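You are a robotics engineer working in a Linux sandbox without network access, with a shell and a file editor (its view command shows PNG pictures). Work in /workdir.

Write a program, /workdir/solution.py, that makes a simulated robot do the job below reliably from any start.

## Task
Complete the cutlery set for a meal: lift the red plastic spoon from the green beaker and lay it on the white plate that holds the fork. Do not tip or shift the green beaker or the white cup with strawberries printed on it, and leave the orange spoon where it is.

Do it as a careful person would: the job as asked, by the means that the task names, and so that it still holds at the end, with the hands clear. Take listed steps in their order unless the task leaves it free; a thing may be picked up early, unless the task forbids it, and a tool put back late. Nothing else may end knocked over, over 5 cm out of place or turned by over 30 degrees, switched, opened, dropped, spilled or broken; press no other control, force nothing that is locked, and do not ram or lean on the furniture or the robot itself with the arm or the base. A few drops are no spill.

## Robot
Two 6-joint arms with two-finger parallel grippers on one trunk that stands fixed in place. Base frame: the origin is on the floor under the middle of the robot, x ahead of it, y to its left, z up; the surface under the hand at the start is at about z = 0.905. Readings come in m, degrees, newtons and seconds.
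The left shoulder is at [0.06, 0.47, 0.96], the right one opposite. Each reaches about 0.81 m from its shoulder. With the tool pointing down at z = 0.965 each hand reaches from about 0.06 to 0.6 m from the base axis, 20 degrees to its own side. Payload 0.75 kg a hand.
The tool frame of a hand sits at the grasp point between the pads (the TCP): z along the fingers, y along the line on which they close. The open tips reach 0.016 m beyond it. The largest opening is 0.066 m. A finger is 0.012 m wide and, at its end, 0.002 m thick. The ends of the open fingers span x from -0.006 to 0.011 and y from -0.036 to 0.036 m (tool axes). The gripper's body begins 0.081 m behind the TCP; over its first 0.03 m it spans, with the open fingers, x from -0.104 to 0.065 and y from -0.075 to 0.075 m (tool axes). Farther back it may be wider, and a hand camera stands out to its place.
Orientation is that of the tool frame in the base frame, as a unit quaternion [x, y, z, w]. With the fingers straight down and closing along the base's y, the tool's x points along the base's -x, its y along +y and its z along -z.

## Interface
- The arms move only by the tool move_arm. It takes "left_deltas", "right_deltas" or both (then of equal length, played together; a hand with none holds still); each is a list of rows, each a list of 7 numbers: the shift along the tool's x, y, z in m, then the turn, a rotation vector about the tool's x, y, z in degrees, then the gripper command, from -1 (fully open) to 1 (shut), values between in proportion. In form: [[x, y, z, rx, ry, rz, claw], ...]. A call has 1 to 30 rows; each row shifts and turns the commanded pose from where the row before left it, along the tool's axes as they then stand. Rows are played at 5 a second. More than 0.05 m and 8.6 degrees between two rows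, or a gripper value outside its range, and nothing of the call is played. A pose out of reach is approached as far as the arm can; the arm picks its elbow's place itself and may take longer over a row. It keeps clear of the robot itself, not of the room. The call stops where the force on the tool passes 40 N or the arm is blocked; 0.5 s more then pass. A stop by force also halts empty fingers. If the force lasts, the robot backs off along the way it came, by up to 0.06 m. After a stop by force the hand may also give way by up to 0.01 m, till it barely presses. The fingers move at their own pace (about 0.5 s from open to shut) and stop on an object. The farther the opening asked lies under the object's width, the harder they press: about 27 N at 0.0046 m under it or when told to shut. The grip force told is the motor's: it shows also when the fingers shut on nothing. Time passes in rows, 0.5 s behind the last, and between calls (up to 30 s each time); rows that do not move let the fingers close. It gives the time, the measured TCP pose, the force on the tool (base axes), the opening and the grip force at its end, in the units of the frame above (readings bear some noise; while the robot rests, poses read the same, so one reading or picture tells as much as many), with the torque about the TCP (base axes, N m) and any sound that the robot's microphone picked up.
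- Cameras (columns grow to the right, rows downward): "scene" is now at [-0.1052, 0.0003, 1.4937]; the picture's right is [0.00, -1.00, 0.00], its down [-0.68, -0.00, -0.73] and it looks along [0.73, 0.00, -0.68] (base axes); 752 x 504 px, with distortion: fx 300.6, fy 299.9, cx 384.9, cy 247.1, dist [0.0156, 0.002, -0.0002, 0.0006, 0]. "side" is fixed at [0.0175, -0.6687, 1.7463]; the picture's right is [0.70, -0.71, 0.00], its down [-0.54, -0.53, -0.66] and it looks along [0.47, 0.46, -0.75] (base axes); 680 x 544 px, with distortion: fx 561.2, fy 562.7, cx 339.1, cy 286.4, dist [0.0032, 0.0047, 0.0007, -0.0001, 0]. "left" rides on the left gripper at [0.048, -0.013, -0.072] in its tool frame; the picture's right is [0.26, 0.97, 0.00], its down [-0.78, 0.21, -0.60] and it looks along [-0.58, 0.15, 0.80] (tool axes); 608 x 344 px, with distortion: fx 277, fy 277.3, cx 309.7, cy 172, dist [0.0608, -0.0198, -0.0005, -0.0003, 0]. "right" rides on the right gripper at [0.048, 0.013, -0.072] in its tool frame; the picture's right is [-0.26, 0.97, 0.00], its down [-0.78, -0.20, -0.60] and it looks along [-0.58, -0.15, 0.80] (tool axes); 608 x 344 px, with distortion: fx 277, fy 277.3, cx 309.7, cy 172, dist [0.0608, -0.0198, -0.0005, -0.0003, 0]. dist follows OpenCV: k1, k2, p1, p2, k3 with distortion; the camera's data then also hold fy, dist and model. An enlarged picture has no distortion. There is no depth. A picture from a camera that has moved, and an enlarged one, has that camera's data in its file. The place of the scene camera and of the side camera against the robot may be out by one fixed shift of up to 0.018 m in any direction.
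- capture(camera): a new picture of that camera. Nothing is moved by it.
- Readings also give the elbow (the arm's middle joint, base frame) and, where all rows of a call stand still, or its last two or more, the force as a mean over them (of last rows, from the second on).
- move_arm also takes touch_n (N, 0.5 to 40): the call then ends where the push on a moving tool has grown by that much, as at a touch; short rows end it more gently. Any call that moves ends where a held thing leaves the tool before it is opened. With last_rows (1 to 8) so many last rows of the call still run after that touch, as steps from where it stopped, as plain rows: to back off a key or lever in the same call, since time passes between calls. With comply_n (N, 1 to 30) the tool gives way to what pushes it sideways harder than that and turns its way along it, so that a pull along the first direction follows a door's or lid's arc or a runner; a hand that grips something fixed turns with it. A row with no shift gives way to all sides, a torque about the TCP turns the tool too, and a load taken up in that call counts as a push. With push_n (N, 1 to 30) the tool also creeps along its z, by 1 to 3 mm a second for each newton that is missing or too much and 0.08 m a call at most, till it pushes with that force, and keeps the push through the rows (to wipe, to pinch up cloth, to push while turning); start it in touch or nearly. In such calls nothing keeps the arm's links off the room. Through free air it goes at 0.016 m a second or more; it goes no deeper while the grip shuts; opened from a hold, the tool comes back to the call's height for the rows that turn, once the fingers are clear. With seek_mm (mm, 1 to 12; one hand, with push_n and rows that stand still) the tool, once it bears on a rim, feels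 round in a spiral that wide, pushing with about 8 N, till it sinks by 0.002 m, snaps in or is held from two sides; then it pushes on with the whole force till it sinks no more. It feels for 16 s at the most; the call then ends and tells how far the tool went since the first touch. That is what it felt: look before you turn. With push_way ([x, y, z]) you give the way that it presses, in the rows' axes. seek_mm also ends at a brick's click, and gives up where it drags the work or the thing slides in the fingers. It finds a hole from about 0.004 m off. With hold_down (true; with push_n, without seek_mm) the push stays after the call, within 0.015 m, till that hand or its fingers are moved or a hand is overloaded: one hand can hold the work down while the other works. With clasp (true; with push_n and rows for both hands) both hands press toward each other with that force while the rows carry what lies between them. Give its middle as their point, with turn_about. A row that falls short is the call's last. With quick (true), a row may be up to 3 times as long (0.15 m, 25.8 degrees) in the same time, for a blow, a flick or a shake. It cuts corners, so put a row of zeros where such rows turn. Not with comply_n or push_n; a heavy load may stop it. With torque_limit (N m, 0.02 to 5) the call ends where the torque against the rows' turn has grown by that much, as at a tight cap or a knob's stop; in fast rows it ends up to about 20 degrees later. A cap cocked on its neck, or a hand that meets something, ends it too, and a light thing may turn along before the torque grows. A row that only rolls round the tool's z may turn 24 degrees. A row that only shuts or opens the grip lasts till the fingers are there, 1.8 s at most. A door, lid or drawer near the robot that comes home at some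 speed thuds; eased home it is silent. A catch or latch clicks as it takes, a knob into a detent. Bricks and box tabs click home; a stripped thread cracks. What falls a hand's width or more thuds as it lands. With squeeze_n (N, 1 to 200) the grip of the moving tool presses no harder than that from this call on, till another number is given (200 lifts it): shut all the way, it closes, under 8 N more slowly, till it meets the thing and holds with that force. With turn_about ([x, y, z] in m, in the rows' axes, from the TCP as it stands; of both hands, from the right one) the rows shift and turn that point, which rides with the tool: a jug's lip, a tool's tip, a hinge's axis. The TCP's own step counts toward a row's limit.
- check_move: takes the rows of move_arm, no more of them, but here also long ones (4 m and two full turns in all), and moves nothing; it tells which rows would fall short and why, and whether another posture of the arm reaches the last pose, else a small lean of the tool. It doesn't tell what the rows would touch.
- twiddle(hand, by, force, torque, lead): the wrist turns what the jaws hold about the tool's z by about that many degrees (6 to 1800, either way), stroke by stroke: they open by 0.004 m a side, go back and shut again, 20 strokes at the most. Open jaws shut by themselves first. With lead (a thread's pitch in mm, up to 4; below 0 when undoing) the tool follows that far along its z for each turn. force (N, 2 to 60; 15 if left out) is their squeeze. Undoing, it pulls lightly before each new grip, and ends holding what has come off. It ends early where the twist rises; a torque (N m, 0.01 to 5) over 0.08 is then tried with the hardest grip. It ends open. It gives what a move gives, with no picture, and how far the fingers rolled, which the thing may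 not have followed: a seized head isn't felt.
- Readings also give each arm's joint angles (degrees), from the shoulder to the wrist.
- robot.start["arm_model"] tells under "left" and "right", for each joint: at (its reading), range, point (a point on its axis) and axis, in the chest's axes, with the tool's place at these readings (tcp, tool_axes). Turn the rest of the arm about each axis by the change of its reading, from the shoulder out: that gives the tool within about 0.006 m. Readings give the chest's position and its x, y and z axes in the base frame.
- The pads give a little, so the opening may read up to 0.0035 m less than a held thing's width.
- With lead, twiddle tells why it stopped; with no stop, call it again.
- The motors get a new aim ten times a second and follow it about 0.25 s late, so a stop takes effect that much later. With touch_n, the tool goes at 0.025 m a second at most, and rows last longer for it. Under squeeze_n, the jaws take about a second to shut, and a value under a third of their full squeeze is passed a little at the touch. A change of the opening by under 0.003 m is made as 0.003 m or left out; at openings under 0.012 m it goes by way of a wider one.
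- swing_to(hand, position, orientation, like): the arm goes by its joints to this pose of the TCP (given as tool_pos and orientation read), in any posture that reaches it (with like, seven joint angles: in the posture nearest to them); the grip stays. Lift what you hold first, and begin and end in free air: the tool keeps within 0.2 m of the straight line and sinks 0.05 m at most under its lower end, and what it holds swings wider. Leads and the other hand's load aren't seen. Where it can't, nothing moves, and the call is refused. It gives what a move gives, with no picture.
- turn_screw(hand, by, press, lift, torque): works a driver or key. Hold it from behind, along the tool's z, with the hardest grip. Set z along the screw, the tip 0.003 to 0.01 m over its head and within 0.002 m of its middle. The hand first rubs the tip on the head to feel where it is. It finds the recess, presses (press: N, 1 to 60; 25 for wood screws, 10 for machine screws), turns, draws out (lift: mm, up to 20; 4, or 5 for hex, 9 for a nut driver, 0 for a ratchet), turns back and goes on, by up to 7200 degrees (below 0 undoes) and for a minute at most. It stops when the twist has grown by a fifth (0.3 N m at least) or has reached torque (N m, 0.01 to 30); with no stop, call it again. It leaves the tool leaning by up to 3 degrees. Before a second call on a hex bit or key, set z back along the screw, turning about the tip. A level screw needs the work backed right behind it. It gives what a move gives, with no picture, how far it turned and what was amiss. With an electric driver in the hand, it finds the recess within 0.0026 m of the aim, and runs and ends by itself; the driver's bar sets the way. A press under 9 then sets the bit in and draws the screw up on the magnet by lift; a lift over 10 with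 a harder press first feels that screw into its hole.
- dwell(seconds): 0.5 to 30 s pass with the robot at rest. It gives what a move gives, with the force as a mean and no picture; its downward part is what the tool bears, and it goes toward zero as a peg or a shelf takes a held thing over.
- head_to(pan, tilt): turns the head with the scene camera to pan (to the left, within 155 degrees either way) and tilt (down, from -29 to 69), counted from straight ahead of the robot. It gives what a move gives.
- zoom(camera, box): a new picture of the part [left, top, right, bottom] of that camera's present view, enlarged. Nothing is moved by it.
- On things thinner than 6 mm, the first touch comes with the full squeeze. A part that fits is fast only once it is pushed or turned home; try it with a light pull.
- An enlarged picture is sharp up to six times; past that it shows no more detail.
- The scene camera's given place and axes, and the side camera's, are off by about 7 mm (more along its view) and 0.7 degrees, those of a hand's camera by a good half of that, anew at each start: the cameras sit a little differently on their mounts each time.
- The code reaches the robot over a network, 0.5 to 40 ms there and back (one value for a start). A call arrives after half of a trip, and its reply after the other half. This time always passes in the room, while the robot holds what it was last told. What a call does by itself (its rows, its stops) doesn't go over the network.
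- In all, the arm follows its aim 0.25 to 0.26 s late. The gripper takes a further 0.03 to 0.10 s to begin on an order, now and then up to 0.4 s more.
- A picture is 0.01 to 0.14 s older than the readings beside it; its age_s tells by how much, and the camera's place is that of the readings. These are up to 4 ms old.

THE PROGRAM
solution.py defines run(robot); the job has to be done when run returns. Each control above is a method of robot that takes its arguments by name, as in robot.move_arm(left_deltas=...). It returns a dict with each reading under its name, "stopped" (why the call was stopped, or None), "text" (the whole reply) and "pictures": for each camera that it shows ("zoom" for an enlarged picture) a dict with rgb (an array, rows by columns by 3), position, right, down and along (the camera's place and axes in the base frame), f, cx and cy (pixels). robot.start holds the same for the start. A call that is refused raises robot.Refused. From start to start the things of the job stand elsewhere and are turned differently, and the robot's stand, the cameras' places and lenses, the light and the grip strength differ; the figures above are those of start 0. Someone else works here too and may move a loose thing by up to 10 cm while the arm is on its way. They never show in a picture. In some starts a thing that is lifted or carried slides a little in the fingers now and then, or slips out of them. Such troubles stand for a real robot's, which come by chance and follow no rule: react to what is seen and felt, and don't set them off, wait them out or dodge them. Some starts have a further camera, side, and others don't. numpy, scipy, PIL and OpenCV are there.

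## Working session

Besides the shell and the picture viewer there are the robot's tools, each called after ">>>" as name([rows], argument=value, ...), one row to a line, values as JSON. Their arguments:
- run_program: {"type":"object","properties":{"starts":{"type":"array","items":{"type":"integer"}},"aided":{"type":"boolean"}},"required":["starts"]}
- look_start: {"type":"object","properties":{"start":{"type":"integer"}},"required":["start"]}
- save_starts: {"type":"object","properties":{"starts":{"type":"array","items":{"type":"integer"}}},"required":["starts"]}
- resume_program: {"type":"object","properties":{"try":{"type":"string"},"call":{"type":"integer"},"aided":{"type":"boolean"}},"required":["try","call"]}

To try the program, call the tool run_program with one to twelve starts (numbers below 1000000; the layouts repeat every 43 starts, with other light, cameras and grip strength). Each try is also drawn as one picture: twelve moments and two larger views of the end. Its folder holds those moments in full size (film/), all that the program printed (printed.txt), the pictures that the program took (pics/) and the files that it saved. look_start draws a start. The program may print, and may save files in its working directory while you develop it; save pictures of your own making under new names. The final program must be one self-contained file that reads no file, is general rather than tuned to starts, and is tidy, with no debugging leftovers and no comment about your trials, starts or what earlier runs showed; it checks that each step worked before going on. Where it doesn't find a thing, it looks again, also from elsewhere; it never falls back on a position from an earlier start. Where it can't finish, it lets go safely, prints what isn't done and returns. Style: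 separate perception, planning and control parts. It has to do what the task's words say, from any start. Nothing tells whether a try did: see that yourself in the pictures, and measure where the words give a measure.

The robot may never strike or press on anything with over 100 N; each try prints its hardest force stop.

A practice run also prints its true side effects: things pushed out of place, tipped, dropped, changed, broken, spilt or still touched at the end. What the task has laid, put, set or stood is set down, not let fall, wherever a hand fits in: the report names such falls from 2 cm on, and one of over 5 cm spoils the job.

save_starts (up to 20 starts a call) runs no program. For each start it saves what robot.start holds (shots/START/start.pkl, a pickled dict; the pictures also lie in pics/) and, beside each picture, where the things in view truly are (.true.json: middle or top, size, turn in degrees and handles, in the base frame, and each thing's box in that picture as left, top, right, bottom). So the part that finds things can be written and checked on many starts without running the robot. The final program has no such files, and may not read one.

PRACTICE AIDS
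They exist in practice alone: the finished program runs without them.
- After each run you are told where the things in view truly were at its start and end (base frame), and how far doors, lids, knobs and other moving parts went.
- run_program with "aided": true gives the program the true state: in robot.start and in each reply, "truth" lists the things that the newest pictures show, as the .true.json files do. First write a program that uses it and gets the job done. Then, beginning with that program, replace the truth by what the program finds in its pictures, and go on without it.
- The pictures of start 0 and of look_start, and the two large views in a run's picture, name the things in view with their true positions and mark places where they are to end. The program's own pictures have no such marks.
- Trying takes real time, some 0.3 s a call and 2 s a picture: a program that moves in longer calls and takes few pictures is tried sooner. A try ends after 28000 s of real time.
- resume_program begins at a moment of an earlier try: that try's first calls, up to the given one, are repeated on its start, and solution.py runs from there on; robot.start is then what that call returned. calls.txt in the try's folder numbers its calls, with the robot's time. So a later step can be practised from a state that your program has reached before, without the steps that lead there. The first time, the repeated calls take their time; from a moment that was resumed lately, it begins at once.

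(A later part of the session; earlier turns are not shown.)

View /workdir/dev/m1.png

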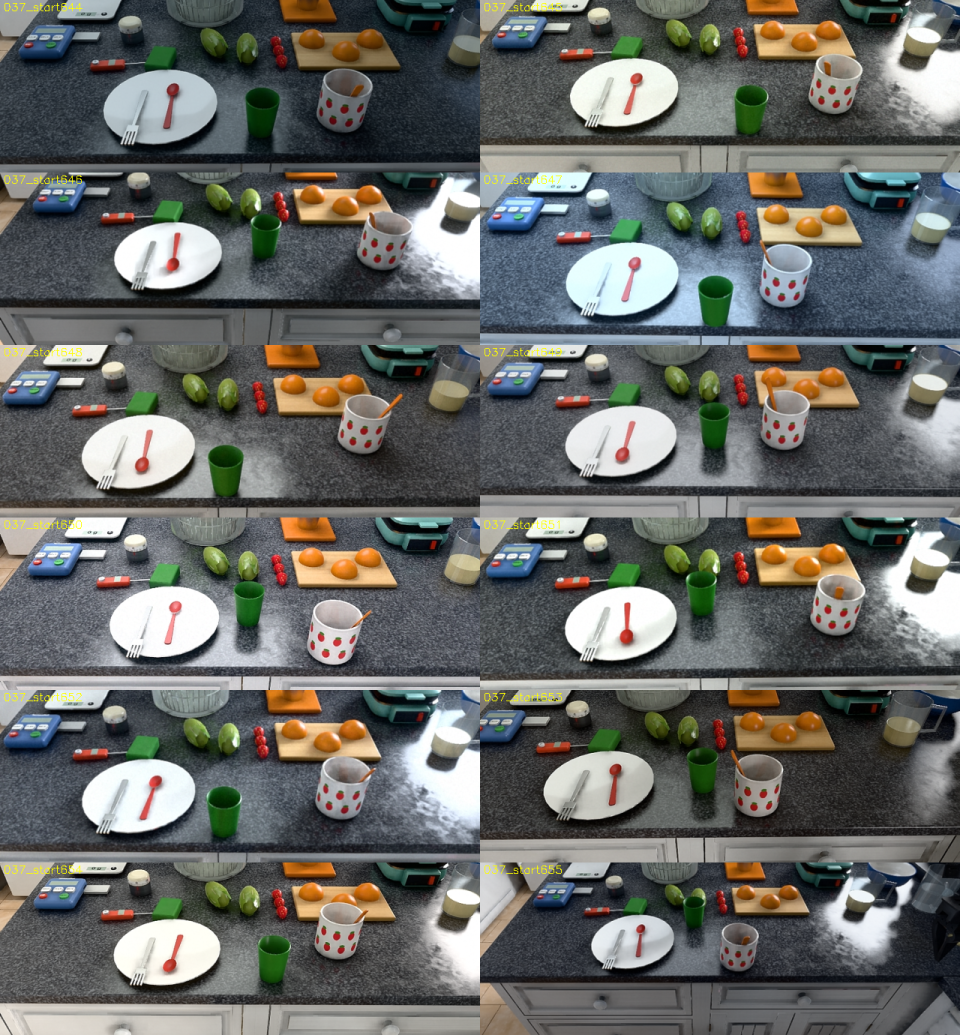

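>>> run_program(starts=[656,657,658,659,660,661,662,663,664,665,666])

```text
start 656: the program ran to its end; ended at 98 s after 70 calls; force stops 0; side effects: none; picture: runs/038_start656/film.png
truly, at the start (base frame, m): baby spoon middle [0.666, -0.067, 0.993], turned 174.0 degrees; dinner plate middle [0.61, 0.15, 0.914], turned 90.0 degrees; green beaker middle [0.662, -0.104, 0.948], turned 174.0 degrees; strawberry print pot middle [0.648, -0.359, 0.955], turned -105.0 degrees; fork middle [0.574, 0.198, 0.919], turned 89.0 degrees
truly, at the end (base frame, m): baby spoon middle [0.621, 0.124, 0.915], turned -92.0 degrees; dinner plate middle [0.61, 0.15, 0.914], turned 90.0 degrees; green beaker middle [0.662, -0.104, 0.948], turned 174.0 degrees; strawberry print pot middle [0.648, -0.359, 0.955], turned -105.0 degrees; baby spoon middle [0.621, -0.352, 0.977], turned -105.0 degrees; used green bowl middle [0.34, -0.86, 0.936], turned 130.0 degrees
truly, parts that move: inner bench cabinet drawer slides from 0 (shut) to 380 (open) mm: 0 at the start, 0 to 0 on the way, 0 at the end; thermometer power button slides from 0 (shut) to 3 (open) mm: -0 at the start, -0 to -0 on the way, -0 at the end; top end bench drawer slides from 0 (shut) to 380 (open) mm: 0 at the start, 0 to 0 on the way, 0 at the end; dial turns from 0 (shut) to 355 (open) degrees: 0 at the start, 0 to 0 on the way, 0 at the end
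The red spoon lies on the plate.

start 657: the program ran to its end; ended at 109 s after 72 calls; force stops 0; side effects: none; picture: runs/038_start657/film.png
truly, at the start (base frame, m): baby spoon middle [0.584, -0.03, 0.993], turned -55.0 degrees; dinner plate middle [0.61, 0.2, 0.914], turned 90.0 degrees; green beaker middle [0.614, -0.009, 0.948], turned -55.0 degrees; strawberry print pot middle [0.627, -0.149, 0.955], turned -124.0 degrees; fork middle [0.574, 0.248, 0.919], turned 89.0 degrees; baby spoon middle [0.604, -0.133, 0.977], turned -125.0 degrees
truly, at the end (base frame, m): baby spoon middle [0.613, 0.167, 0.914], turned 89.0 degrees; dinner plate middle [0.61, 0.2, 0.914], turned 90.0 degrees; green beaker middle [0.614, -0.009, 0.948], turned -55.0 degrees; strawberry print pot middle [0.627, -0.149, 0.955], turned -124.0 degrees; used green bowl middle [0.34, -0.81, 0.936], turned 130.0 degrees; dishwasher power button middle [0.212, -0.69, 0.771], slid to -0.0 (shut 0.0, open 0.002); fork middle [0.574, 0.248, 0.919], turned 89.0 degrees; dishwasher program dial middle [0.152, -0.681, 0.777], turned to 0.0 degrees (shut 0.0, open 240.0)
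truly, parts that move: dishwasher power button slides from 0 (shut) to 2 (open) mm: -0 at the start, -0 to -0 on the way, -0 at the end; dishwasher program dial turns from 0 (shut) to 240 (open) degrees: 0 at the start, 0 to 0 on the way, 0 at the end; inner bench cabinet drawer slides from 0 (shut) to 380 (open) mm: 0 at the start, 0 to 0 on the way, 0 at the end; thermometer power button slides from 0 (shut) to 3 (open) mm: -0 at the start, -0 to -0 on the way, -0 at the end; top end bench drawer slides from 0 (shut) to 380 (open) mm: 0 at the start, 0 to 0 on the way, 0 at the end; dial turns from 0 (shut) to 355 (open) degrees: 0 at the start, 0 to 0 on the way, 0 at the end
The red spoon lies on the plate.

start 658: the program ran to its end; ended at 111 s after 75 calls; force stops 0; side effects: none; picture: runs/038_start658/film.png
truly, at the start (base frame, m): baby spoon middle [0.597, -0.081, 0.993], turned -49.0 degrees; dinner plate middle [0.61, 0.15, 0.914], turned 90.0 degrees; green beaker middle [0.625, -0.057, 0.948], turned -49.0 degrees; strawberry print pot middle [0.654, -0.316, 0.955], turned -175.0 degrees; fork middle [0.574, 0.198, 0.919], turned 89.0 degrees; baby spoon middle [0.652, -0.288, 0.977], turned -175.0 degrees
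truly, at the end (base frame, m): baby spoon middle [0.617, 0.114, 0.915], turned 87.0 degrees; dinner plate middle [0.61, 0.15, 0.914], turned 90.0 degrees; green beaker middle [0.625, -0.057, 0.948], turned -49.0 degrees; strawberry print pot middle [0.654, -0.316, 0.955], turned -175.0 degrees; used green bowl middle [0.34, -0.86, 0.936], turned 130.0 degrees
truly, parts that move: inner bench cabinet drawer slides from 0 (shut) to 380 (open) mm: 0 at the start, 0 to 0 on the way, 0 at the end; thermometer power button slides from 0 (shut) to 3 (open) mm: -0 at the start, -0 to -0 on the way, -0 at the end; top end bench drawer slides from 0 (shut) to 380 (open) mm: 0 at the start, 0 to 0 on the way, 0 at the end; dial turns from 0 (shut) to 355 (open) degrees: 0 at the start, 0 to 0 on the way, 0 at the end; label maker print button slides from 0 (shut) to 3 (open) mm: -0 at the start, -0 to -0 on the way, -0 at the end
The red spoon lies on the plate.

start 659: the program ran to its end; ended at 99 s after 74 calls; force stops 0; side effects: none; picture: runs/038_start659/film.png
truly, at the start (base frame, m): baby spoon middle [0.549, -0.067, 0.993], turned 55.0 degrees; dinner plate middle [0.56, 0.15, 0.914], turned 90.0 degrees; green beaker middle [0.519, -0.046, 0.948], turned 55.0 degrees; strawberry print pot middle [0.48, -0.212, 0.955], turned -162.0 degrees; baby spoon middle [0.471, -0.185, 0.977], turned -162.0 degrees; fork middle [0.524, 0.198, 0.919], turned 89.0 degrees
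truly, at the end (base frame, m): baby spoon middle [0.56, 0.147, 0.912], turned 91.0 degrees; dinner plate middle [0.56, 0.15, 0.914], turned 90.0 degrees; green beaker middle [0.519, -0.046, 0.948], turned 55.0 degrees; strawberry print pot middle [0.48, -0.212, 0.955], turned -162.0 degrees; baby spoon middle [0.471, -0.185, 0.977], turned -162.0 degrees; fork middle [0.524, 0.198, 0.919], turned 89.0 degrees; used green bowl middle [0.29, -0.86, 0.936], turned 130.0 degrees
truly, parts that move: inner bench cabinet drawer slides from 0 (shut) to 380 (open) mm: 0 at the start, 0 to 0 on the way, 0 at the end; thermometer power button slides from 0 (shut) to 3 (open) mm: -0 at the start, -0 to -0 on the way, -0 at the end; dial turns from 0 (shut) to 355 (open) degrees: 0 at the start, 0 to 0 on the way, 0 at the end; top end bench drawer slides from 0 (shut) to 380 (open) mm: 0 at the start, 0 to 0 on the way, 0 at the end
The red spoon lies on the plate.

start 660: the program ran to its end; ended at 117 s after 84 calls; force stops 0; side effects: none; picture: runs/038_start660/film.png
truly, at the start (base frame, m): baby spoon middle [0.471, -0.062, 0.993], turned -40.0 degrees; dinner plate middle [0.56, 0.2, 0.914], turned 90.0 degrees; green beaker middle [0.495, -0.034, 0.948], turned -40.0 degrees; strawberry print pot middle [0.523, -0.245, 0.955], turned -88.0 degrees; used green bowl middle [0.29, -0.81, 0.936], turned 130.0 degrees; fork middle [0.524, 0.248, 0.919], turned 89.0 degrees; blender speed dial middle [0.22, -0.947, 0.99], turned to 0.0 degrees (shut 0.0, open 120.0); dishwasher power button middle [0.162, -0.69, 0.771], slid to -0.0 (shut 0.0, open 0.002); blender jug middle [0.195, -1.04, 1.158], turned -180.0 degrees; blender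 middle [0.22, -1.04, 0.98], turned -180.0 degrees; used side plate middle [0.04, -0.85, 0.914], turned 130.0 degrees; dishwasher program dial middle [0.102, -0.681, 0.777], turned to 0.0 degrees (shut 0.0, open 240.0); batter jug middle [0.757, -0.6, 0.965], turned -100.0 degrees; measuring jug middle [0.743, -0.82, 0.975], turned 150.0 degrees
truly, at the end (base frame, m): baby spoon middle [0.561, 0.189, 0.912], turned 85.0 degrees; dinner plate middle [0.56, 0.2, 0.914], turned 90.0 degrees; green beaker middle [0.495, -0.034, 0.948], turned -40.0 degrees; strawberry print pot middle [0.523, -0.245, 0.955], turned -88.0 degrees; baby spoon middle [0.495, -0.246, 0.977], turned -88.0 degrees; fork middle [0.524, 0.248, 0.919], turned 89.0 degrees; used green bowl middle [0.29, -0.81, 0.936], turned 130.0 degrees; dishwasher power button middle [0.162, -0.69, 0.771], slid to -0.0 (shut 0.0, open 0.002); dishwasher program dial middle [0.102, -0.681, 0.777], turned to 0.0 degrees (shut 0.0, open 240.0)
truly, parts that move: blender speed dial turns from 0 (shut) to 120 (open) degrees: 0 at the start, 0 to 0 on the way, 0 at the end; dishwasher power button slides from 0 (shut) to 2 (open) mm: -0 at the start, -0 to -0 on the way, -0 at the end; dishwasher program dial turns from 0 (shut) to 240 (open) degrees: 0 at the start, 0 to 0 on the way, 0 at the end; inner bench cabinet drawer slides from 0 (shut) to 380 (open) mm: 0 at the start, 0 to 0 on the way, 0 at the end; thermometer power button slides from 0 (shut) to 3 (open) mm: -0 at the start, -0 to -0 on the way, -0 at the end; dial turns from 0 (shut) to 355 (open) degrees: 0 at the start, 0 to 0 on the way, 0 at the end; top end bench drawer slides from 0 (shut) to 380 (open) mm: 0 at the start, 0 to 0 on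 the way, 0 at the end
The red spoon lies on the plate.

start 661: the program ran to its end; ended at 67 s after 59 calls; force stops 0; side effects: none; picture: runs/038_start661/film.png
truly, at the start (base frame, m): baby spoon middle [0.57, -0.066, 0.993], turned -123.0 degrees; dinner plate middle [0.56, 0.15, 0.914], turned 90.0 degrees; green beaker middle [0.601, -0.086, 0.948], turned -123.0 degrees; strawberry print pot middle [0.603, -0.34, 0.955], turned -118.0 degrees; fork middle [0.524, 0.198, 0.919], turned 89.0 degrees; baby spoon middle [0.578, -0.327, 0.977], turned -118.0 degrees
truly, at the end (base frame, m): baby spoon middle [0.56, 0.137, 0.912], turned -93.0 degrees; dinner plate middle [0.561, 0.15, 0.914], turned 90.0 degrees; green beaker middle [0.601, -0.086, 0.948], turned -123.0 degrees; strawberry print pot middle [0.603, -0.34, 0.955], turned -118.0 degrees; baby spoon middle [0.578, -0.327, 0.977], turned -118.0 degrees; fork middle [0.525, 0.198, 0.919], turned 89.0 degrees; used green bowl middle [0.29, -0.86, 0.936], turned 130.0 degrees
truly, parts that move: thermometer power button slides from 0 (shut) to 3 (open) mm: -0 at the start, -0 to -0 on the way, -0 at the end; top end bench drawer slides from 0 (shut) to 380 (open) mm: 0 at the start, 0 to 0 on the way, 0 at the end; dial turns from 0 (shut) to 355 (open) degrees: 0 at the start, 0 to 0 on the way, 0 at the end; label maker print button slides from 0 (shut) to 3 (open) mm: -0 at the start, -0 to -0 on the way, -0 at the end
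The red spoon lies on the plate.

start 662: the program ran to its end; ended at 114 s after 76 calls; force stops 0; side effects: none; picture: runs/038_start662/film.png
truly, at the start (base frame, m): baby spoon middle [0.49, -0.114, 0.993], turned -35.0 degrees; dinner plate middle [0.56, 0.15, 0.914], turned 90.0 degrees; green beaker middle [0.511, -0.084, 0.948], turned -35.0 degrees; strawberry print pot middle [0.472, -0.305, 0.955], turned -83.0 degrees; used green bowl middle [0.29, -0.86, 0.936], turned 130.0 degrees; fork middle [0.524, 0.198, 0.919], turned 89.0 degrees; blender speed dial middle [0.22, -0.997, 0.99], turned to 0.0 degrees (shut 0.0, open 120.0); dishwasher power button middle [0.162, -0.74, 0.771], slid to -0.0 (shut 0.0, open 0.002); dishwasher program dial middle [0.102, -0.731, 0.777], turned to 0.0 degrees (shut 0.0, open 240.0); used side plate middle [0.04, -0.9, 0.914], turned 130.0 degrees; blender jug middle [0.195, -1.09, 1.158], turned -180.0 degrees; blender middle [0.22, -1.09, 0.98], turned -180.0 degrees; baby spoon middle [0.444, -0.309, 0.977], turned -83.0 degrees; batter jug middle [0.756, -0.65, 0.965], turned -100.0 degrees
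truly, at the end (base frame, m): baby spoon middle [0.569, 0.124, 0.915], turned 79.0 degrees; dinner plate middle [0.56, 0.15, 0.914], turned 90.0 degrees; green beaker middle [0.511, -0.084, 0.948], turned -35.0 degrees; strawberry print pot middle [0.472, -0.305, 0.955], turned -83.0 degrees; baby spoon middle [0.444, -0.309, 0.977], turned -83.0 degrees; fork middle [0.524, 0.198, 0.919], turned 89.0 degrees; used green bowl middle [0.29, -0.86, 0.936], turned 130.0 degrees
truly, parts that move: blender speed dial turns from 0 (shut) to 120 (open) degrees: 0 at the start, 0 to 0 on the way, 0 at the end; dishwasher power button slides from 0 (shut) to 2 (open) mm: -0 at the start, -0 to -0 on the way, -0 at the end; dishwasher program dial turns from 0 (shut) to 240 (open) degrees: 0 at the start, 0 to 0 on the way, 0 at the end; inner bench cabinet drawer slides from 0 (shut) to 380 (open) mm: 0 at the start, 0 to 0 on the way, 0 at the end; thermometer power button slides from 0 (shut) to 3 (open) mm: -0 at the start, -0 to -0 on the way, -0 at the end; top end bench drawer slides from 0 (shut) to 380 (open) mm: 0 at the start, 0 to 0 on the way, 0 at the end; dial turns from 0 (shut) to 355 (open) degrees: 0 at the start, 0 to 0 on the way, 0 at the end
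The red spoon lies on the plate.

start 663: the program ran to its end; ended at 115 s after 78 calls; force stops 0; side effects: none; picture: runs/038_start663/film.png
truly, at the start (base frame, m): baby spoon middle [0.591, -0.031, 0.993], turned 129.0 degrees; dinner plate middle [0.56, 0.2, 0.914], turned 90.0 degrees; green beaker middle [0.562, -0.055, 0.948], turned 129.0 degrees; strawberry print pot middle [0.564, -0.282, 0.955], turned 27.0 degrees; fork middle [0.524, 0.248, 0.919], turned 89.0 degrees; baby spoon middle [0.577, -0.307, 0.977], turned 27.0 degrees
truly, at the end (base frame, m): baby spoon middle [0.552, 0.181, 0.914], turned -95.0 degrees; dinner plate middle [0.56, 0.2, 0.914], turned 90.0 degrees; green beaker middle [0.562, -0.055, 0.948], turned 129.0 degrees; strawberry print pot middle [0.564, -0.282, 0.955], turned 27.0 degrees; baby spoon middle [0.577, -0.307, 0.977], turned 27.0 degrees; used green bowl middle [0.29, -0.81, 0.936], turned 130.0 degrees; fork middle [0.524, 0.248, 0.919], turned 89.0 degrees; dishwasher power button middle [0.162, -0.69, 0.771], slid to -0.0 (shut 0.0, open 0.002); dishwasher program dial middle [0.102, -0.681, 0.777], turned to 0.0 degrees (shut 0.0, open 240.0)
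truly, parts that move: dishwasher power button slides from 0 (shut) to 2 (open) mm: -0 at the start, -0 to -0 on the way, -0 at the end; inner bench cabinet drawer slides from 0 (shut) to 380 (open) mm: 0 at the start, 0 to 0 on the way, 0 at the end; thermometer power button slides from 0 (shut) to 3 (open) mm: -0 at the start, -0 to -0 on the way, -0 at the end; top end bench drawer slides from 0 (shut) to 380 (open) mm: 0 at the start, 0 to 0 on the way, 0 at the end; dial turns from 0 (shut) to 355 (open) degrees: 0 at the start, 0 to 0 on the way, 0 at the end; dishwasher program dial turns from 0 (shut) to 240 (open) degrees: 0 at the start, 0 to 0 on the way, 0 at the end
The red spoon lies on the plate.

start 664: the program ran to its end; ended at 113 s after 82 calls; force stops 0; side effects: none; picture: runs/038_start664/film.png
truly, at the start (base frame, m): baby spoon middle [0.655, -0.098, 0.993], turned 75.0 degrees; dinner plate middle [0.61, 0.15, 0.914], turned 90.0 degrees; green beaker middle [0.619, -0.088, 0.948], turned 75.0 degrees; strawberry print pot middle [0.654, -0.22, 0.955], turned -138.0 degrees; fork middle [0.574, 0.198, 0.919], turned 89.0 degrees; baby spoon middle [0.635, -0.199, 0.977], turned -138.0 degrees
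truly, at the end (base frame, m): baby spoon middle [0.601, 0.134, 0.914], turned -92.0 degrees; dinner plate middle [0.61, 0.15, 0.914], turned 90.0 degrees; green beaker middle [0.619, -0.088, 0.948], turned 75.0 degrees; strawberry print pot middle [0.654, -0.22, 0.955], turned -138.0 degrees; used green bowl middle [0.34, -0.86, 0.936], turned 130.0 degrees
truly, parts that move: inner bench cabinet drawer slides from 0 (shut) to 380 (open) mm: 0 at the start, 0 to 0 on the way, 0 at the end; thermometer power button slides from 0 (shut) to 3 (open) mm: -0 at the start, -0 to -0 on the way, -0 at the end; top end bench drawer slides from 0 (shut) to 380 (open) mm: 0 at the start, 0 to 0 on the way, 0 at the end; dial turns from 0 (shut) to 355 (open) degrees: 0 at the start, 0 to 0 on the way, 0 at the end
The red spoon lies on the plate.

start 665: the program ran to its end; ended at 102 s after 77 calls; force stops 0; side effects: none; picture: runs/038_start665/film.png
truly, at the start (base frame, m): baby spoon middle [0.726, -0.132, 0.993], turned 116.0 degrees; dinner plate middle [0.61, 0.05, 0.914], turned 90.0 degrees; green beaker middle [0.693, -0.148, 0.948], turned 116.0 degrees; strawberry print pot middle [0.653, -0.36, 0.955], turned -55.0 degrees; fork middle [0.574, 0.098, 0.919], turned 89.0 degrees
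truly, at the end (base frame, m): baby spoon middle [0.61, 0.023, 0.913], turned -89.0 degrees; dinner plate middle [0.61, 0.05, 0.914], turned 90.0 degrees; green beaker middle [0.693, -0.148, 0.948], turned 116.0 degrees; strawberry print pot middle [0.653, -0.36, 0.955], turned -55.0 degrees; baby spoon middle [0.63, -0.376, 0.977], turned -55.0 degrees
truly, parts that move: inner bench cabinet drawer slides from 0 (shut) to 380 (open) mm: 0 at the start, 0 to 0 on the way, 0 at the end; thermometer power button slides from 0 (shut) to 3 (open) mm: -0 at the start, -0 to -0 on the way, -0 at the end; top end bench drawer slides from 0 (shut) to 380 (open) mm: 0 at the start, 0 to 0 on the way, 0 at the end; dial turns from 0 (shut) to 355 (open) degrees: 0 at the start, 0 to 0 on the way, 0 at the end
The red spoon lies on the plate.

start 666: the program ran to its end; ended at 117 s after 86 calls; force stops 0; side effects: none; picture: runs/038_start666/film.png
truly, at the start (base frame, m): baby spoon middle [0.702, -0.136, 0.993], turned 3.0 degrees; dinner plate middle [0.61, 0.15, 0.914], turned 90.0 degrees; green beaker middle [0.7, -0.099, 0.948], turned 3.0 degrees; strawberry print pot middle [0.573, -0.31, 0.955], turned -49.0 degrees; used green bowl middle [0.34, -0.86, 0.936], turned 130.0 degrees; dishwasher power button middle [0.212, -0.74, 0.771], slid to -0.0 (shut 0.0, open 0.002); fork middle [0.574, 0.198, 0.919], turned 89.0 degrees; used side plate middle [0.09, -0.9, 0.914], turned 130.0 degrees; dishwasher program dial middle [0.152, -0.731, 0.777], turned to 0.0 degrees (shut 0.0, open 240.0); blender middle [0.27, -1.09, 0.98], turned -180.0 degrees
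truly, at the end (base frame, m): baby spoon middle [0.605, 0.133, 0.913], turned 89.0 degrees; dinner plate middle [0.61, 0.15, 0.914], turned 90.0 degrees; green beaker middle [0.7, -0.099, 0.948], turned 3.0 degrees; strawberry print pot middle [0.573, -0.31, 0.955], turned -49.0 degrees; baby spoon middle [0.552, -0.328, 0.977], turned -49.0 degrees; used green bowl middle [0.34, -0.86, 0.936], turned 130.0 degrees
truly, parts that move: dishwasher power button slides from 0 (shut) to 2 (open) mm: -0 at the start, -0 to -0 on the way, -0 at the end; dishwasher program dial turns from 0 (shut) to 240 (open) degrees: 0 at the start, 0 to 0 on the way, 0 at the end; inner bench cabinet drawer slides from 0 (shut) to 380 (open) mm: 0 at the start, 0 to 0 on the way, 0 at the end; top end bench drawer slides from 0 (shut) to 380 (open) mm: 0 at the start, 0 to 0 on the way, 0 at the end; thermometer power button slides from 0 (shut) to 3 (open) mm: -0 at the start, -0 to -0 on the way, -0 at the end; dial turns from 0 (shut) to 355 (open) degrees: 0 at the start, 0 to 0 on the way, 0 at the end
The red spoon lies on the plate.
```

```bash
cd /workdir && cmp solution.py dev/final_v2.py && echo same && wc -l solution.py && ls runs | tail -30 && cat dev/ends2.py
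```

```text
same
1620 solution.py
036_start528
036_start532
036_start546
036_start553
036_start555
036_start558
036_start601
037_start644
037_start645
037_start646
037_start647
037_start648
037_start649
037_start650
037_start651
037_start652
037_start653
037_start654
037_start655
038_start656
038_start657
038_start658
038_start659
038_start660
038_start661
038_start662
038_start663
038_start664
038_start665
038_start666
import sys,glob,cv2,numpy as np
ims=[]
for d in sys.argv[2:]:
    im=cv2.imread(sorted(glob.glob(d+'/pics/*_zoom.png'))[-1])
    H,W=im.shape[:2]; im=cv2.resize(im,(640,int(H*640/W)),interpolation=cv2.INTER_AREA); h=im.shape[0]; im=im[max(0,h//2-115):h//2+115]
    im=cv2.copyMakeBorder(im,0,230-im.shape[0],0,0,0); cv2.putText(im,d.split('/')[-1],(4,14),0,.5,(0,255,255),1); ims.append(im)
while len(ims)%2: ims.append(ims[0]*0)
cv2.imwrite(sys.argv[1],np.vstack([np.hstack(ims[k:k+2]) for k in range(0,len(ims),2)]))
```

```bash
cd /workdir && python3 dev/ends2.py dev/m2.png runs/038_start6*
```

```text
(no output)
```

View /workdir/dev/m2.png

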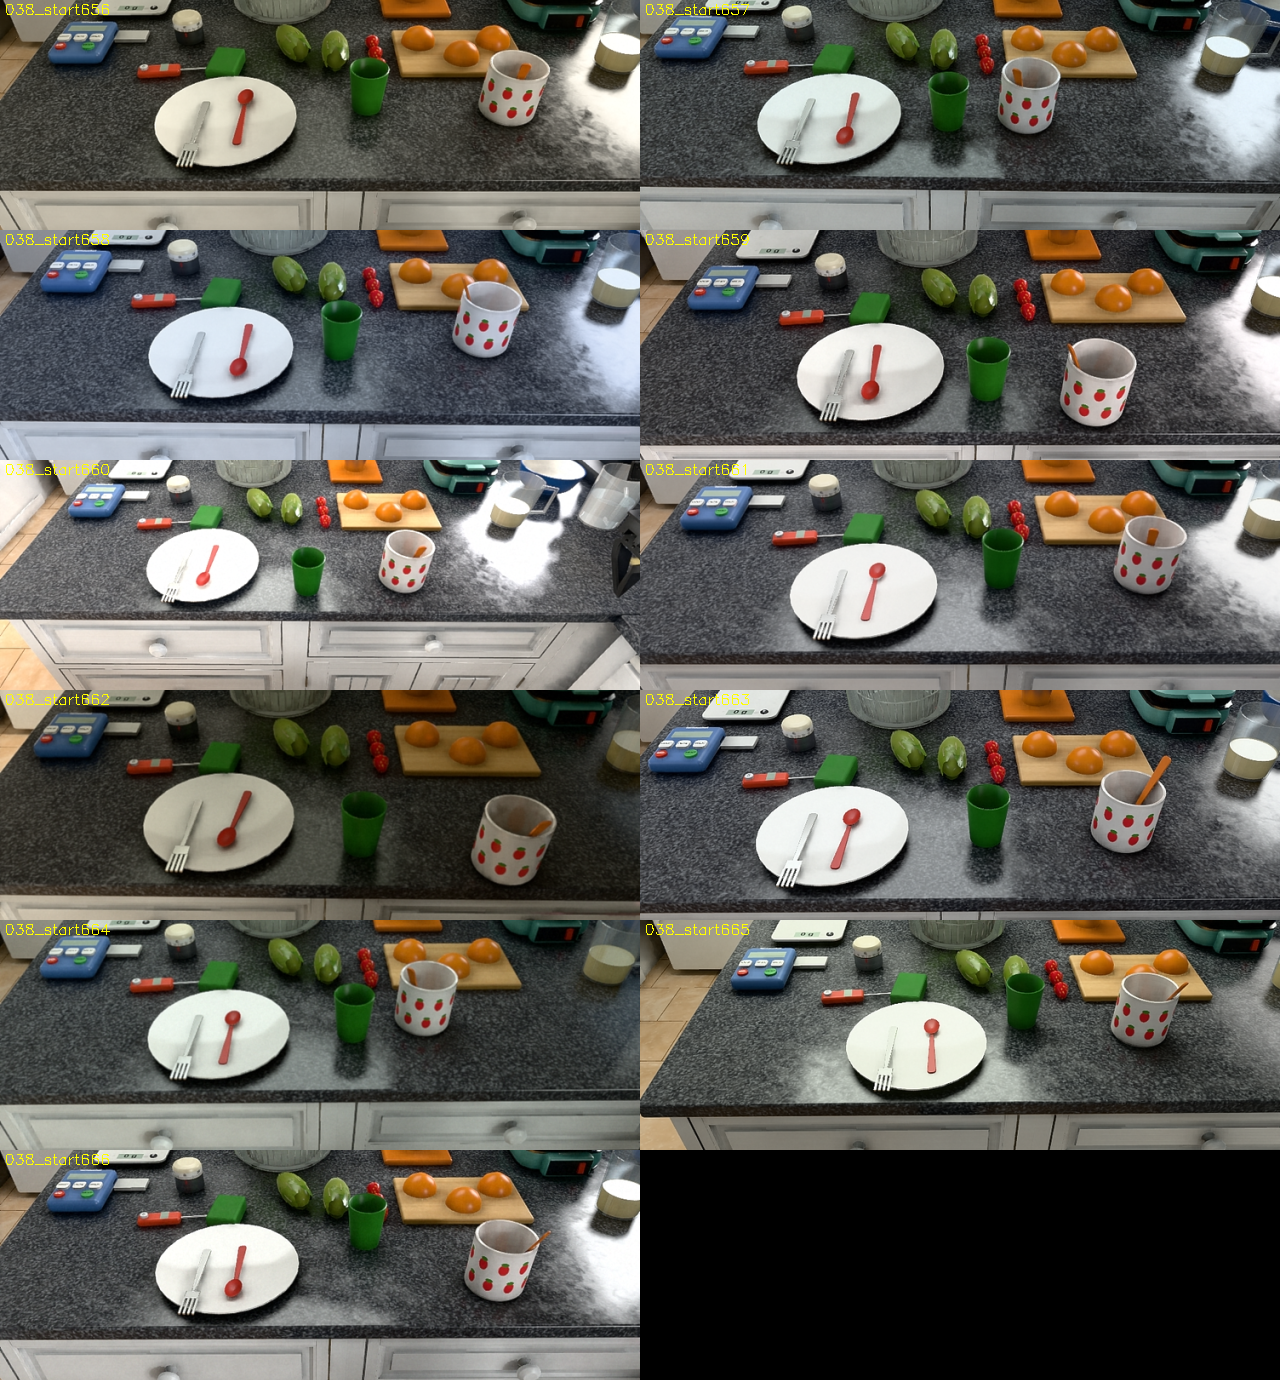

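>>> run_program(starts=[667,668,669,670,671,672,673,674,675,676])

```text
start 667: the program ran to its end; ended at 97 s after 72 calls; force stops 0; side effects: none; picture: runs/039_start667/film.png
truly, at the start (base frame, m): baby spoon middle [0.533, -0.018, 0.993], turned 16.0 degrees; dinner plate middle [0.61, 0.2, 0.914], turned 90.0 degrees; green beaker middle [0.523, 0.018, 0.948], turned 16.0 degrees; strawberry print pot middle [0.596, -0.152, 0.955], turned 120.0 degrees; used green bowl middle [0.34, -0.81, 0.936], turned 130.0 degrees; dishwasher power button middle [0.212, -0.69, 0.771], slid to -0.0 (shut 0.0, open 0.002); fork middle [0.574, 0.248, 0.919], turned 89.0 degrees
truly, at the end (base frame, m): baby spoon middle [0.611, 0.183, 0.913], turned 90.0 degrees; dinner plate middle [0.61, 0.2, 0.914], turned 90.0 degrees; green beaker middle [0.523, 0.018, 0.948], turned 16.0 degrees; strawberry print pot middle [0.596, -0.152, 0.955], turned 120.0 degrees; used green bowl middle [0.34, -0.81, 0.936], turned 130.0 degrees; fork middle [0.574, 0.248, 0.919], turned 89.0 degrees; dishwasher power button middle [0.212, -0.69, 0.771], slid to -0.0 (shut 0.0, open 0.002); dishwasher program dial middle [0.152, -0.681, 0.777], turned to 0.0 degrees (shut 0.0, open 240.0)
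truly, parts that move: dishwasher power button slides from 0 (shut) to 2 (open) mm: -0 at the start, -0 to -0 on the way, -0 at the end; dishwasher program dial turns from 0 (shut) to 240 (open) degrees: 0 at the start, 0 to 0 on the way, 0 at the end; inner bench cabinet drawer slides from 0 (shut) to 380 (open) mm: 0 at the start, 0 to 0 on the way, 0 at the end; thermometer power button slides from 0 (shut) to 3 (open) mm: -0 at the start, -0 to -0 on the way, -0 at the end; top end bench drawer slides from 0 (shut) to 380 (open) mm: 0 at the start, 0 to 0 on the way, 0 at the end; dial turns from 0 (shut) to 355 (open) degrees: 0 at the start, 0 to 0 on the way, 0 at the end; label maker print button slides from 0 (shut) to 3 (open) mm: -0 at the start, -0 to -0 on the way, -0 at the end
The red spoon lies on the plate.

start 668: the program ran to its end; ended at 107 s after 71 calls; force stops 0; side effects: none; picture: runs/039_start668/film.png
truly, at the start (base frame, m): baby spoon middle [0.623, -0.047, 0.993], turned -2.0 degrees; dinner plate middle [0.56, 0.2, 0.914], turned 90.0 degrees; green beaker middle [0.624, -0.01, 0.948], turned -2.0 degrees; strawberry print pot middle [0.483, -0.194, 0.955], turned -98.0 degrees; baby spoon middle [0.455, -0.19, 0.977], turned -98.0 degrees; fork middle [0.524, 0.248, 0.919], turned 89.0 degrees
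truly, at the end (base frame, m): baby spoon middle [0.56, 0.194, 0.912], turned -88.0 degrees; dinner plate middle [0.56, 0.2, 0.914], turned 90.0 degrees; green beaker middle [0.624, -0.01, 0.948], turned -2.0 degrees; strawberry print pot middle [0.483, -0.194, 0.955], turned -98.0 degrees; baby spoon middle [0.455, -0.19, 0.977], turned -98.0 degrees; fork middle [0.524, 0.248, 0.919], turned 89.0 degrees; used green bowl middle [0.29, -0.81, 0.936], turned 130.0 degrees
truly, parts that move: inner bench cabinet drawer slides from 0 (shut) to 380 (open) mm: 0 at the start, 0 to 0 on the way, 0 at the end; thermometer power button slides from 0 (shut) to 3 (open) mm: -0 at the start, -0 to -0 on the way, -0 at the end; top end bench drawer slides from 0 (shut) to 380 (open) mm: 0 at the start, 0 to 0 on the way, 0 at the end; dial turns from 0 (shut) to 355 (open) degrees: 0 at the start, 0 to 0 on the way, 0 at the end
The red spoon lies on the plate.

start 669: the program ran to its end; ended at 98 s after 76 calls; force stops 0; side effects: none; picture: runs/039_start669/film.png
truly, at the start (base frame, m): baby spoon middle [0.655, -0.064, 0.993], turned 148.0 degrees; dinner plate middle [0.56, 0.15, 0.914], turned 90.0 degrees; green beaker middle [0.635, -0.095, 0.948], turned 148.0 degrees; strawberry print pot middle [0.506, -0.343, 0.955], turned -138.0 degrees; fork middle [0.524, 0.198, 0.919], turned 89.0 degrees; baby spoon middle [0.487, -0.322, 0.977], turned -138.0 degrees
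truly, at the end (base frame, m): baby spoon middle [0.562, 0.135, 0.913], turned -91.0 degrees; dinner plate middle [0.56, 0.15, 0.914], turned 90.0 degrees; green beaker middle [0.635, -0.095, 0.948], turned 147.0 degrees; strawberry print pot middle [0.506, -0.343, 0.955], turned -138.0 degrees; baby spoon middle [0.487, -0.322, 0.977], turned -138.0 degrees; fork middle [0.524, 0.198, 0.919], turned 89.0 degrees; used green bowl middle [0.29, -0.86, 0.936], turned 130.0 degrees
truly, parts that move: inner bench cabinet drawer slides from 0 (shut) to 380 (open) mm: 0 at the start, 0 to 0 on the way, 0 at the end; thermometer power button slides from 0 (shut) to 3 (open) mm: -0 at the start, -0 to -0 on the way, -0 at the end; top end bench drawer slides from 0 (shut) to 380 (open) mm: 0 at the start, 0 to 0 on the way, 0 at the end; dial turns from 0 (shut) to 355 (open) degrees: 0 at the start, 0 to 0 on the way, 0 at the end
The red spoon lies on the plate.

start 670: the program ran to its end; ended at 113 s after 76 calls; force stops 0; side effects: none; picture: runs/039_start670/film.png
truly, at the start (base frame, m): baby spoon middle [0.524, -0.135, 0.993], turned -9.0 degrees; dinner plate middle [0.61, 0.15, 0.914], turned 90.0 degrees; green beaker middle [0.53, -0.098, 0.948], turned -9.0 degrees; strawberry print pot middle [0.654, -0.161, 0.955], turned 96.0 degrees; used green bowl middle [0.34, -0.86, 0.936], turned 130.0 degrees; fork middle [0.574, 0.198, 0.919], turned 89.0 degrees; used side plate middle [0.09, -0.9, 0.914], turned 130.0 degrees
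truly, at the end (base frame, m): baby spoon middle [0.605, 0.132, 0.913], turned 87.0 degrees; dinner plate middle [0.61, 0.15, 0.914], turned 90.0 degrees; green beaker middle [0.53, -0.098, 0.948], turned -9.0 degrees; strawberry print pot middle [0.654, -0.161, 0.955], turned 96.0 degrees; used green bowl middle [0.34, -0.86, 0.936], turned 130.0 degrees
truly, parts that move: inner bench cabinet drawer slides from 0 (shut) to 380 (open) mm: 0 at the start, 0 to 0 on the way, 0 at the end; thermometer power button slides from 0 (shut) to 3 (open) mm: -0 at the start, -0 to -0 on the way, -0 at the end; top end bench drawer slides from 0 (shut) to 380 (open) mm: 0 at the start, 0 to 0 on the way, 0 at the end; dial turns from 0 (shut) to 355 (open) degrees: 0 at the start, 0 to 0 on the way, 0 at the end
The red spoon lies on the plate.

start 671: the program ran to its end; ended at 105 s after 74 calls; force stops 0; side effects: none; picture: runs/039_start671/film.png
truly, at the start (base frame, m): baby spoon middle [0.536, -0.01, 0.993], turned -55.0 degrees; dinner plate middle [0.66, 0.2, 0.914], turned 90.0 degrees; green beaker middle [0.566, 0.011, 0.948], turned -55.0 degrees; strawberry print pot middle [0.732, -0.144, 0.955], turned -178.0 degrees; used green bowl middle [0.39, -0.81, 0.936], turned 130.0 degrees; used side plate middle [0.14, -0.85, 0.914], turned 130.0 degrees; dishwasher power button middle [0.262, -0.69, 0.771], slid to -0.0 (shut 0.0, open 0.002); dishwasher program dial middle [0.202, -0.681, 0.777], turned to 0.0 degrees (shut 0.0, open 240.0); blender middle [0.32, -1.04, 0.98], turned -180.0 degrees; fork middle [0.624, 0.248, 0.919], turned 89.0 degrees
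truly, at the end (base frame, m): baby spoon middle [0.66, 0.191, 0.912], turned 88.0 degrees; dinner plate middle [0.66, 0.2, 0.914], turned 90.0 degrees; green beaker middle [0.566, 0.011, 0.948], turned -55.0 degrees; strawberry print pot middle [0.732, -0.144, 0.955], turned -178.0 degrees; used green bowl middle [0.39, -0.81, 0.936], turned 130.0 degrees; dishwasher program dial middle [0.202, -0.681, 0.777], turned to 0.0 degrees (shut 0.0, open 240.0); dishwasher power button middle [0.262, -0.69, 0.771], slid to -0.0 (shut 0.0, open 0.002)
truly, parts that move: dishwasher power button slides from 0 (shut) to 2 (open) mm: -0 at the start, -0 to -0 on the way, -0 at the end; dishwasher program dial turns from 0 (shut) to 240 (open) degrees: 0 at the start, 0 to 0 on the way, 0 at the end; thermometer power button slides from 0 (shut) to 3 (open) mm: -0 at the start, -0 to -0 on the way, -0 at the end; dial turns from 0 (shut) to 355 (open) degrees: 0 at the start, 0 to 0 on the way, 0 at the end; top end bench drawer slides from 0 (shut) to 380 (open) mm: 0 at the start, 0 to 0 on the way, 0 at the end
The red spoon lies on the plate.

start 672: the program ran to its end; ended at 59 s after 48 calls; force stops 0; side effects: none; picture: runs/039_start672/film.png
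truly, at the start (base frame, m): baby spoon middle [0.568, 0.004, 0.993], turned -173.0 degrees; dinner plate middle [0.61, 0.15, 0.914], turned 90.0 degrees; green beaker middle [0.572, -0.033, 0.948], turned -173.0 degrees; strawberry print pot middle [0.6, -0.323, 0.955], turned -64.0 degrees; fork middle [0.574, 0.198, 0.919], turned 89.0 degrees; baby spoon middle [0.575, -0.335, 0.977], turned -64.0 degrees
truly, at the end (base frame, m): baby spoon middle [0.619, 0.144, 0.914], turned -87.0 degrees; dinner plate middle [0.61, 0.15, 0.914], turned 90.0 degrees; green beaker middle [0.572, -0.033, 0.948], turned -173.0 degrees; strawberry print pot middle [0.6, -0.323, 0.955], turned -64.0 degrees; baby spoon middle [0.575, -0.335, 0.977], turned -64.0 degrees; used green bowl middle [0.34, -0.86, 0.936], turned 130.0 degrees
truly, parts that move: thermometer power button slides from 0 (shut) to 3 (open) mm: -0 at the start, -0 to -0 on the way, -0 at the end; top end bench drawer slides from 0 (shut) to 380 (open) mm: 0 at the start, 0 to 0 on the way, 0 at the end; dial turns from 0 (shut) to 355 (open) degrees: 0 at the start, 0 to 0 on the way, 0 at the end; label maker print button slides from 0 (shut) to 3 (open) mm: -0 at the start, -0 to -0 on the way, -0 at the end
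The red spoon lies on the plate.

start 673: the program ran to its end; ended at 56 s after 47 calls; force stops 0; side effects: none; picture: runs/039_start673/film.png
truly, at the start (base frame, m): baby spoon middle [0.433, -0.027, 0.993], turned -105.0 degrees; dinner plate middle [0.56, 0.2, 0.914], turned 90.0 degrees; green beaker middle [0.469, -0.036, 0.948], turned -105.0 degrees; strawberry print pot middle [0.482, -0.198, 0.955], turned 42.0 degrees; used green bowl middle [0.29, -0.81, 0.936], turned 130.0 degrees; fork middle [0.524, 0.248, 0.919], turned 89.0 degrees; batter jug middle [0.756, -0.6, 0.965], turned -100.0 degrees; measuring jug middle [0.742, -0.82, 0.975], turned 150.0 degrees
truly, at the end (base frame, m): baby spoon middle [0.556, 0.181, 0.913], turned -95.0 degrees; dinner plate middle [0.56, 0.2, 0.914], turned 90.0 degrees; green beaker middle [0.469, -0.036, 0.948], turned -105.0 degrees; strawberry print pot middle [0.482, -0.198, 0.955], turned 42.0 degrees; baby spoon middle [0.501, -0.219, 0.977], turned 42.0 degrees; used green bowl middle [0.29, -0.81, 0.936], turned 130.0 degrees; fork middle [0.524, 0.248, 0.919], turned 89.0 degrees; dishwasher power button middle [0.162, -0.69, 0.771], slid to -0.0 (shut 0.0, open 0.002)
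truly, parts that move: dishwasher power button slides from 0 (shut) to 2 (open) mm: -0 at the start, -0 to -0 on the way, -0 at the end; thermometer power button slides from 0 (shut) to 3 (open) mm: -0 at the start, -0 to -0 on the way, -0 at the end; top end bench drawer slides from 0 (shut) to 380 (open) mm: 0 at the start, 0 to 0 on the way, 0 at the end; dial turns from 0 (shut) to 355 (open) degrees: 0 at the start, 0 to 0 on the way, 0 at the end
The red spoon lies on the plate.

start 674: the program ran to its end; ended at 74 s after 55 calls; force stops 0; side effects: none; picture: runs/039_start674/film.png
truly, at the start (base frame, m): baby spoon middle [0.513, -0.047, 0.993], turned 129.0 degrees; dinner plate middle [0.56, 0.2, 0.914], turned 90.0 degrees; green beaker middle [0.484, -0.07, 0.948], turned 129.0 degrees; strawberry print pot middle [0.618, -0.135, 0.955], turned 84.0 degrees; used green bowl middle [0.29, -0.81, 0.936], turned 130.0 degrees; fork middle [0.524, 0.248, 0.919], turned 89.0 degrees; dishwasher power button middle [0.162, -0.69, 0.771], slid to -0.0 (shut 0.0, open 0.002); used side plate middle [0.04, -0.85, 0.914], turned 130.0 degrees; blender middle [0.22, -1.04, 0.98], turned -180.0 degrees; dishwasher program dial middle [0.102, -0.681, 0.777], turned to 0.0 degrees (shut 0.0, open 240.0); batter jug middle [0.756, -0.6, 0.965], turned -100.0 degrees; measuring jug middle [0.742, -0.82, 0.975], turned 150.0 degrees
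truly, at the end (base frame, m): baby spoon middle [0.563, 0.194, 0.913], turned 87.0 degrees; dinner plate middle [0.56, 0.2, 0.914], turned 90.0 degrees; green beaker middle [0.484, -0.07, 0.948], turned 129.0 degrees; strawberry print pot middle [0.618, -0.135, 0.955], turned 84.0 degrees; used green bowl middle [0.29, -0.81, 0.936], turned 130.0 degrees; fork middle [0.524, 0.248, 0.919], turned 89.0 degrees; dishwasher power button middle [0.162, -0.69, 0.771], slid to -0.0 (shut 0.0, open 0.002); dishwasher program dial middle [0.102, -0.681, 0.777], turned to 0.0 degrees (shut 0.0, open 240.0)
truly, parts that move: dishwasher power button slides from 0 (shut) to 2 (open) mm: -0 at the start, -0 to -0 on the way, -0 at the end; dishwasher program dial turns from 0 (shut) to 240 (open) degrees: 0 at the start, 0 to 0 on the way, 0 at the end; thermometer power button slides from 0 (shut) to 3 (open) mm: -0 at the start, -0 to -0 on the way, -0 at the end; dial turns from 0 (shut) to 355 (open) degrees: 0 at the start, 0 to 0 on the way, 0 at the end; top end bench drawer slides from 0 (shut) to 380 (open) mm: 0 at the start, 0 to 0 on the way, 0 at the end
The red spoon lies on the plate.

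start 675: the program ran to its end; ended at 84 s after 66 calls; force stops 0; side effects: none; picture: runs/039_start675/film.png
truly, at the start (base frame, m): baby spoon middle [0.486, -0.013, 0.993], turned 153.0 degrees; dinner plate middle [0.56, 0.2, 0.914], turned 90.0 degrees; green beaker middle [0.469, -0.046, 0.948], turned 153.0 degrees; strawberry print pot middle [0.587, -0.315, 0.955], turned -138.0 degrees; used green bowl middle [0.29, -0.81, 0.936], turned 130.0 degrees; fork middle [0.524, 0.248, 0.919], turned 89.0 degrees; batter jug middle [0.756, -0.6, 0.965], turned -100.0 degrees; measuring jug middle [0.742, -0.82, 0.975], turned 150.0 degrees; baby spoon middle [0.568, -0.294, 0.977], turned -138.0 degrees
truly, at the end (base frame, m): baby spoon middle [0.565, 0.186, 0.913], turned -91.0 degrees; dinner plate middle [0.56, 0.2, 0.914], turned 90.0 degrees; green beaker middle [0.469, -0.046, 0.948], turned 153.0 degrees; strawberry print pot middle [0.587, -0.315, 0.955], turned -138.0 degrees; baby spoon middle [0.568, -0.294, 0.977], turned -138.0 degrees; fork middle [0.524, 0.248, 0.919], turned 89.0 degrees; used green bowl middle [0.29, -0.81, 0.936], turned 130.0 degrees; dishwasher power button middle [0.162, -0.69, 0.771], slid to -0.0 (shut 0.0, open 0.002)
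truly, parts that move: dishwasher power button slides from 0 (shut) to 2 (open) mm: -0 at the start, -0 to -0 on the way, -0 at the end; thermometer power button slides from 0 (shut) to 3 (open) mm: -0 at the start, -0 to -0 on the way, -0 at the end; top end bench drawer slides from 0 (shut) to 380 (open) mm: 0 at the start, 0 to 0 on the way, 0 at the end; dial turns from 0 (shut) to 355 (open) degrees: 0 at the start, 0 to 0 on the way, 0 at the end
The red spoon lies on the plate.

start 676: the program ran to its end; ended at 101 s after 77 calls; force stops 0; side effects: none; picture: runs/039_start676/film.png
truly, at the start (base frame, m): baby spoon middle [0.645, -0.051, 0.993], turned 107.0 degrees; dinner plate middle [0.56, 0.15, 0.914], turned 90.0 degrees; green beaker middle [0.61, -0.062, 0.948], turned 107.0 degrees; strawberry print pot middle [0.474, -0.332, 0.955], turned -179.0 degrees; fork middle [0.524, 0.198, 0.919], turned 89.0 degrees; baby spoon middle [0.474, -0.304, 0.977], turned -179.0 degrees
truly, at the end (base frame, m): baby spoon middle [0.546, 0.13, 0.915], turned -94.0 degrees; dinner plate middle [0.56, 0.15, 0.914], turned 90.0 degrees; green beaker middle [0.61, -0.062, 0.948], turned 107.0 degrees; strawberry print pot middle [0.474, -0.332, 0.955], turned -179.0 degrees; baby spoon middle [0.474, -0.304, 0.977], turned -179.0 degrees; fork middle [0.524, 0.198, 0.919], turned 89.0 degrees; used green bowl middle [0.29, -0.86, 0.936], turned 130.0 degrees
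truly, parts that move: inner bench cabinet drawer slides from 0 (shut) to 380 (open) mm: 0 at the start, 0 to 0 on the way, 0 at the end; thermometer power button slides from 0 (shut) to 3 (open) mm: -0 at the start, -0 to -0 on the way, -0 at the end; top end bench drawer slides from 0 (shut) to 380 (open) mm: 0 at the start, 0 to 0 on the way, 0 at the end; dial turns from 0 (shut) to 355 (open) degrees: 0 at the start, 0 to 0 on the way, 0 at the end
The red spoon lies on the plate.
```

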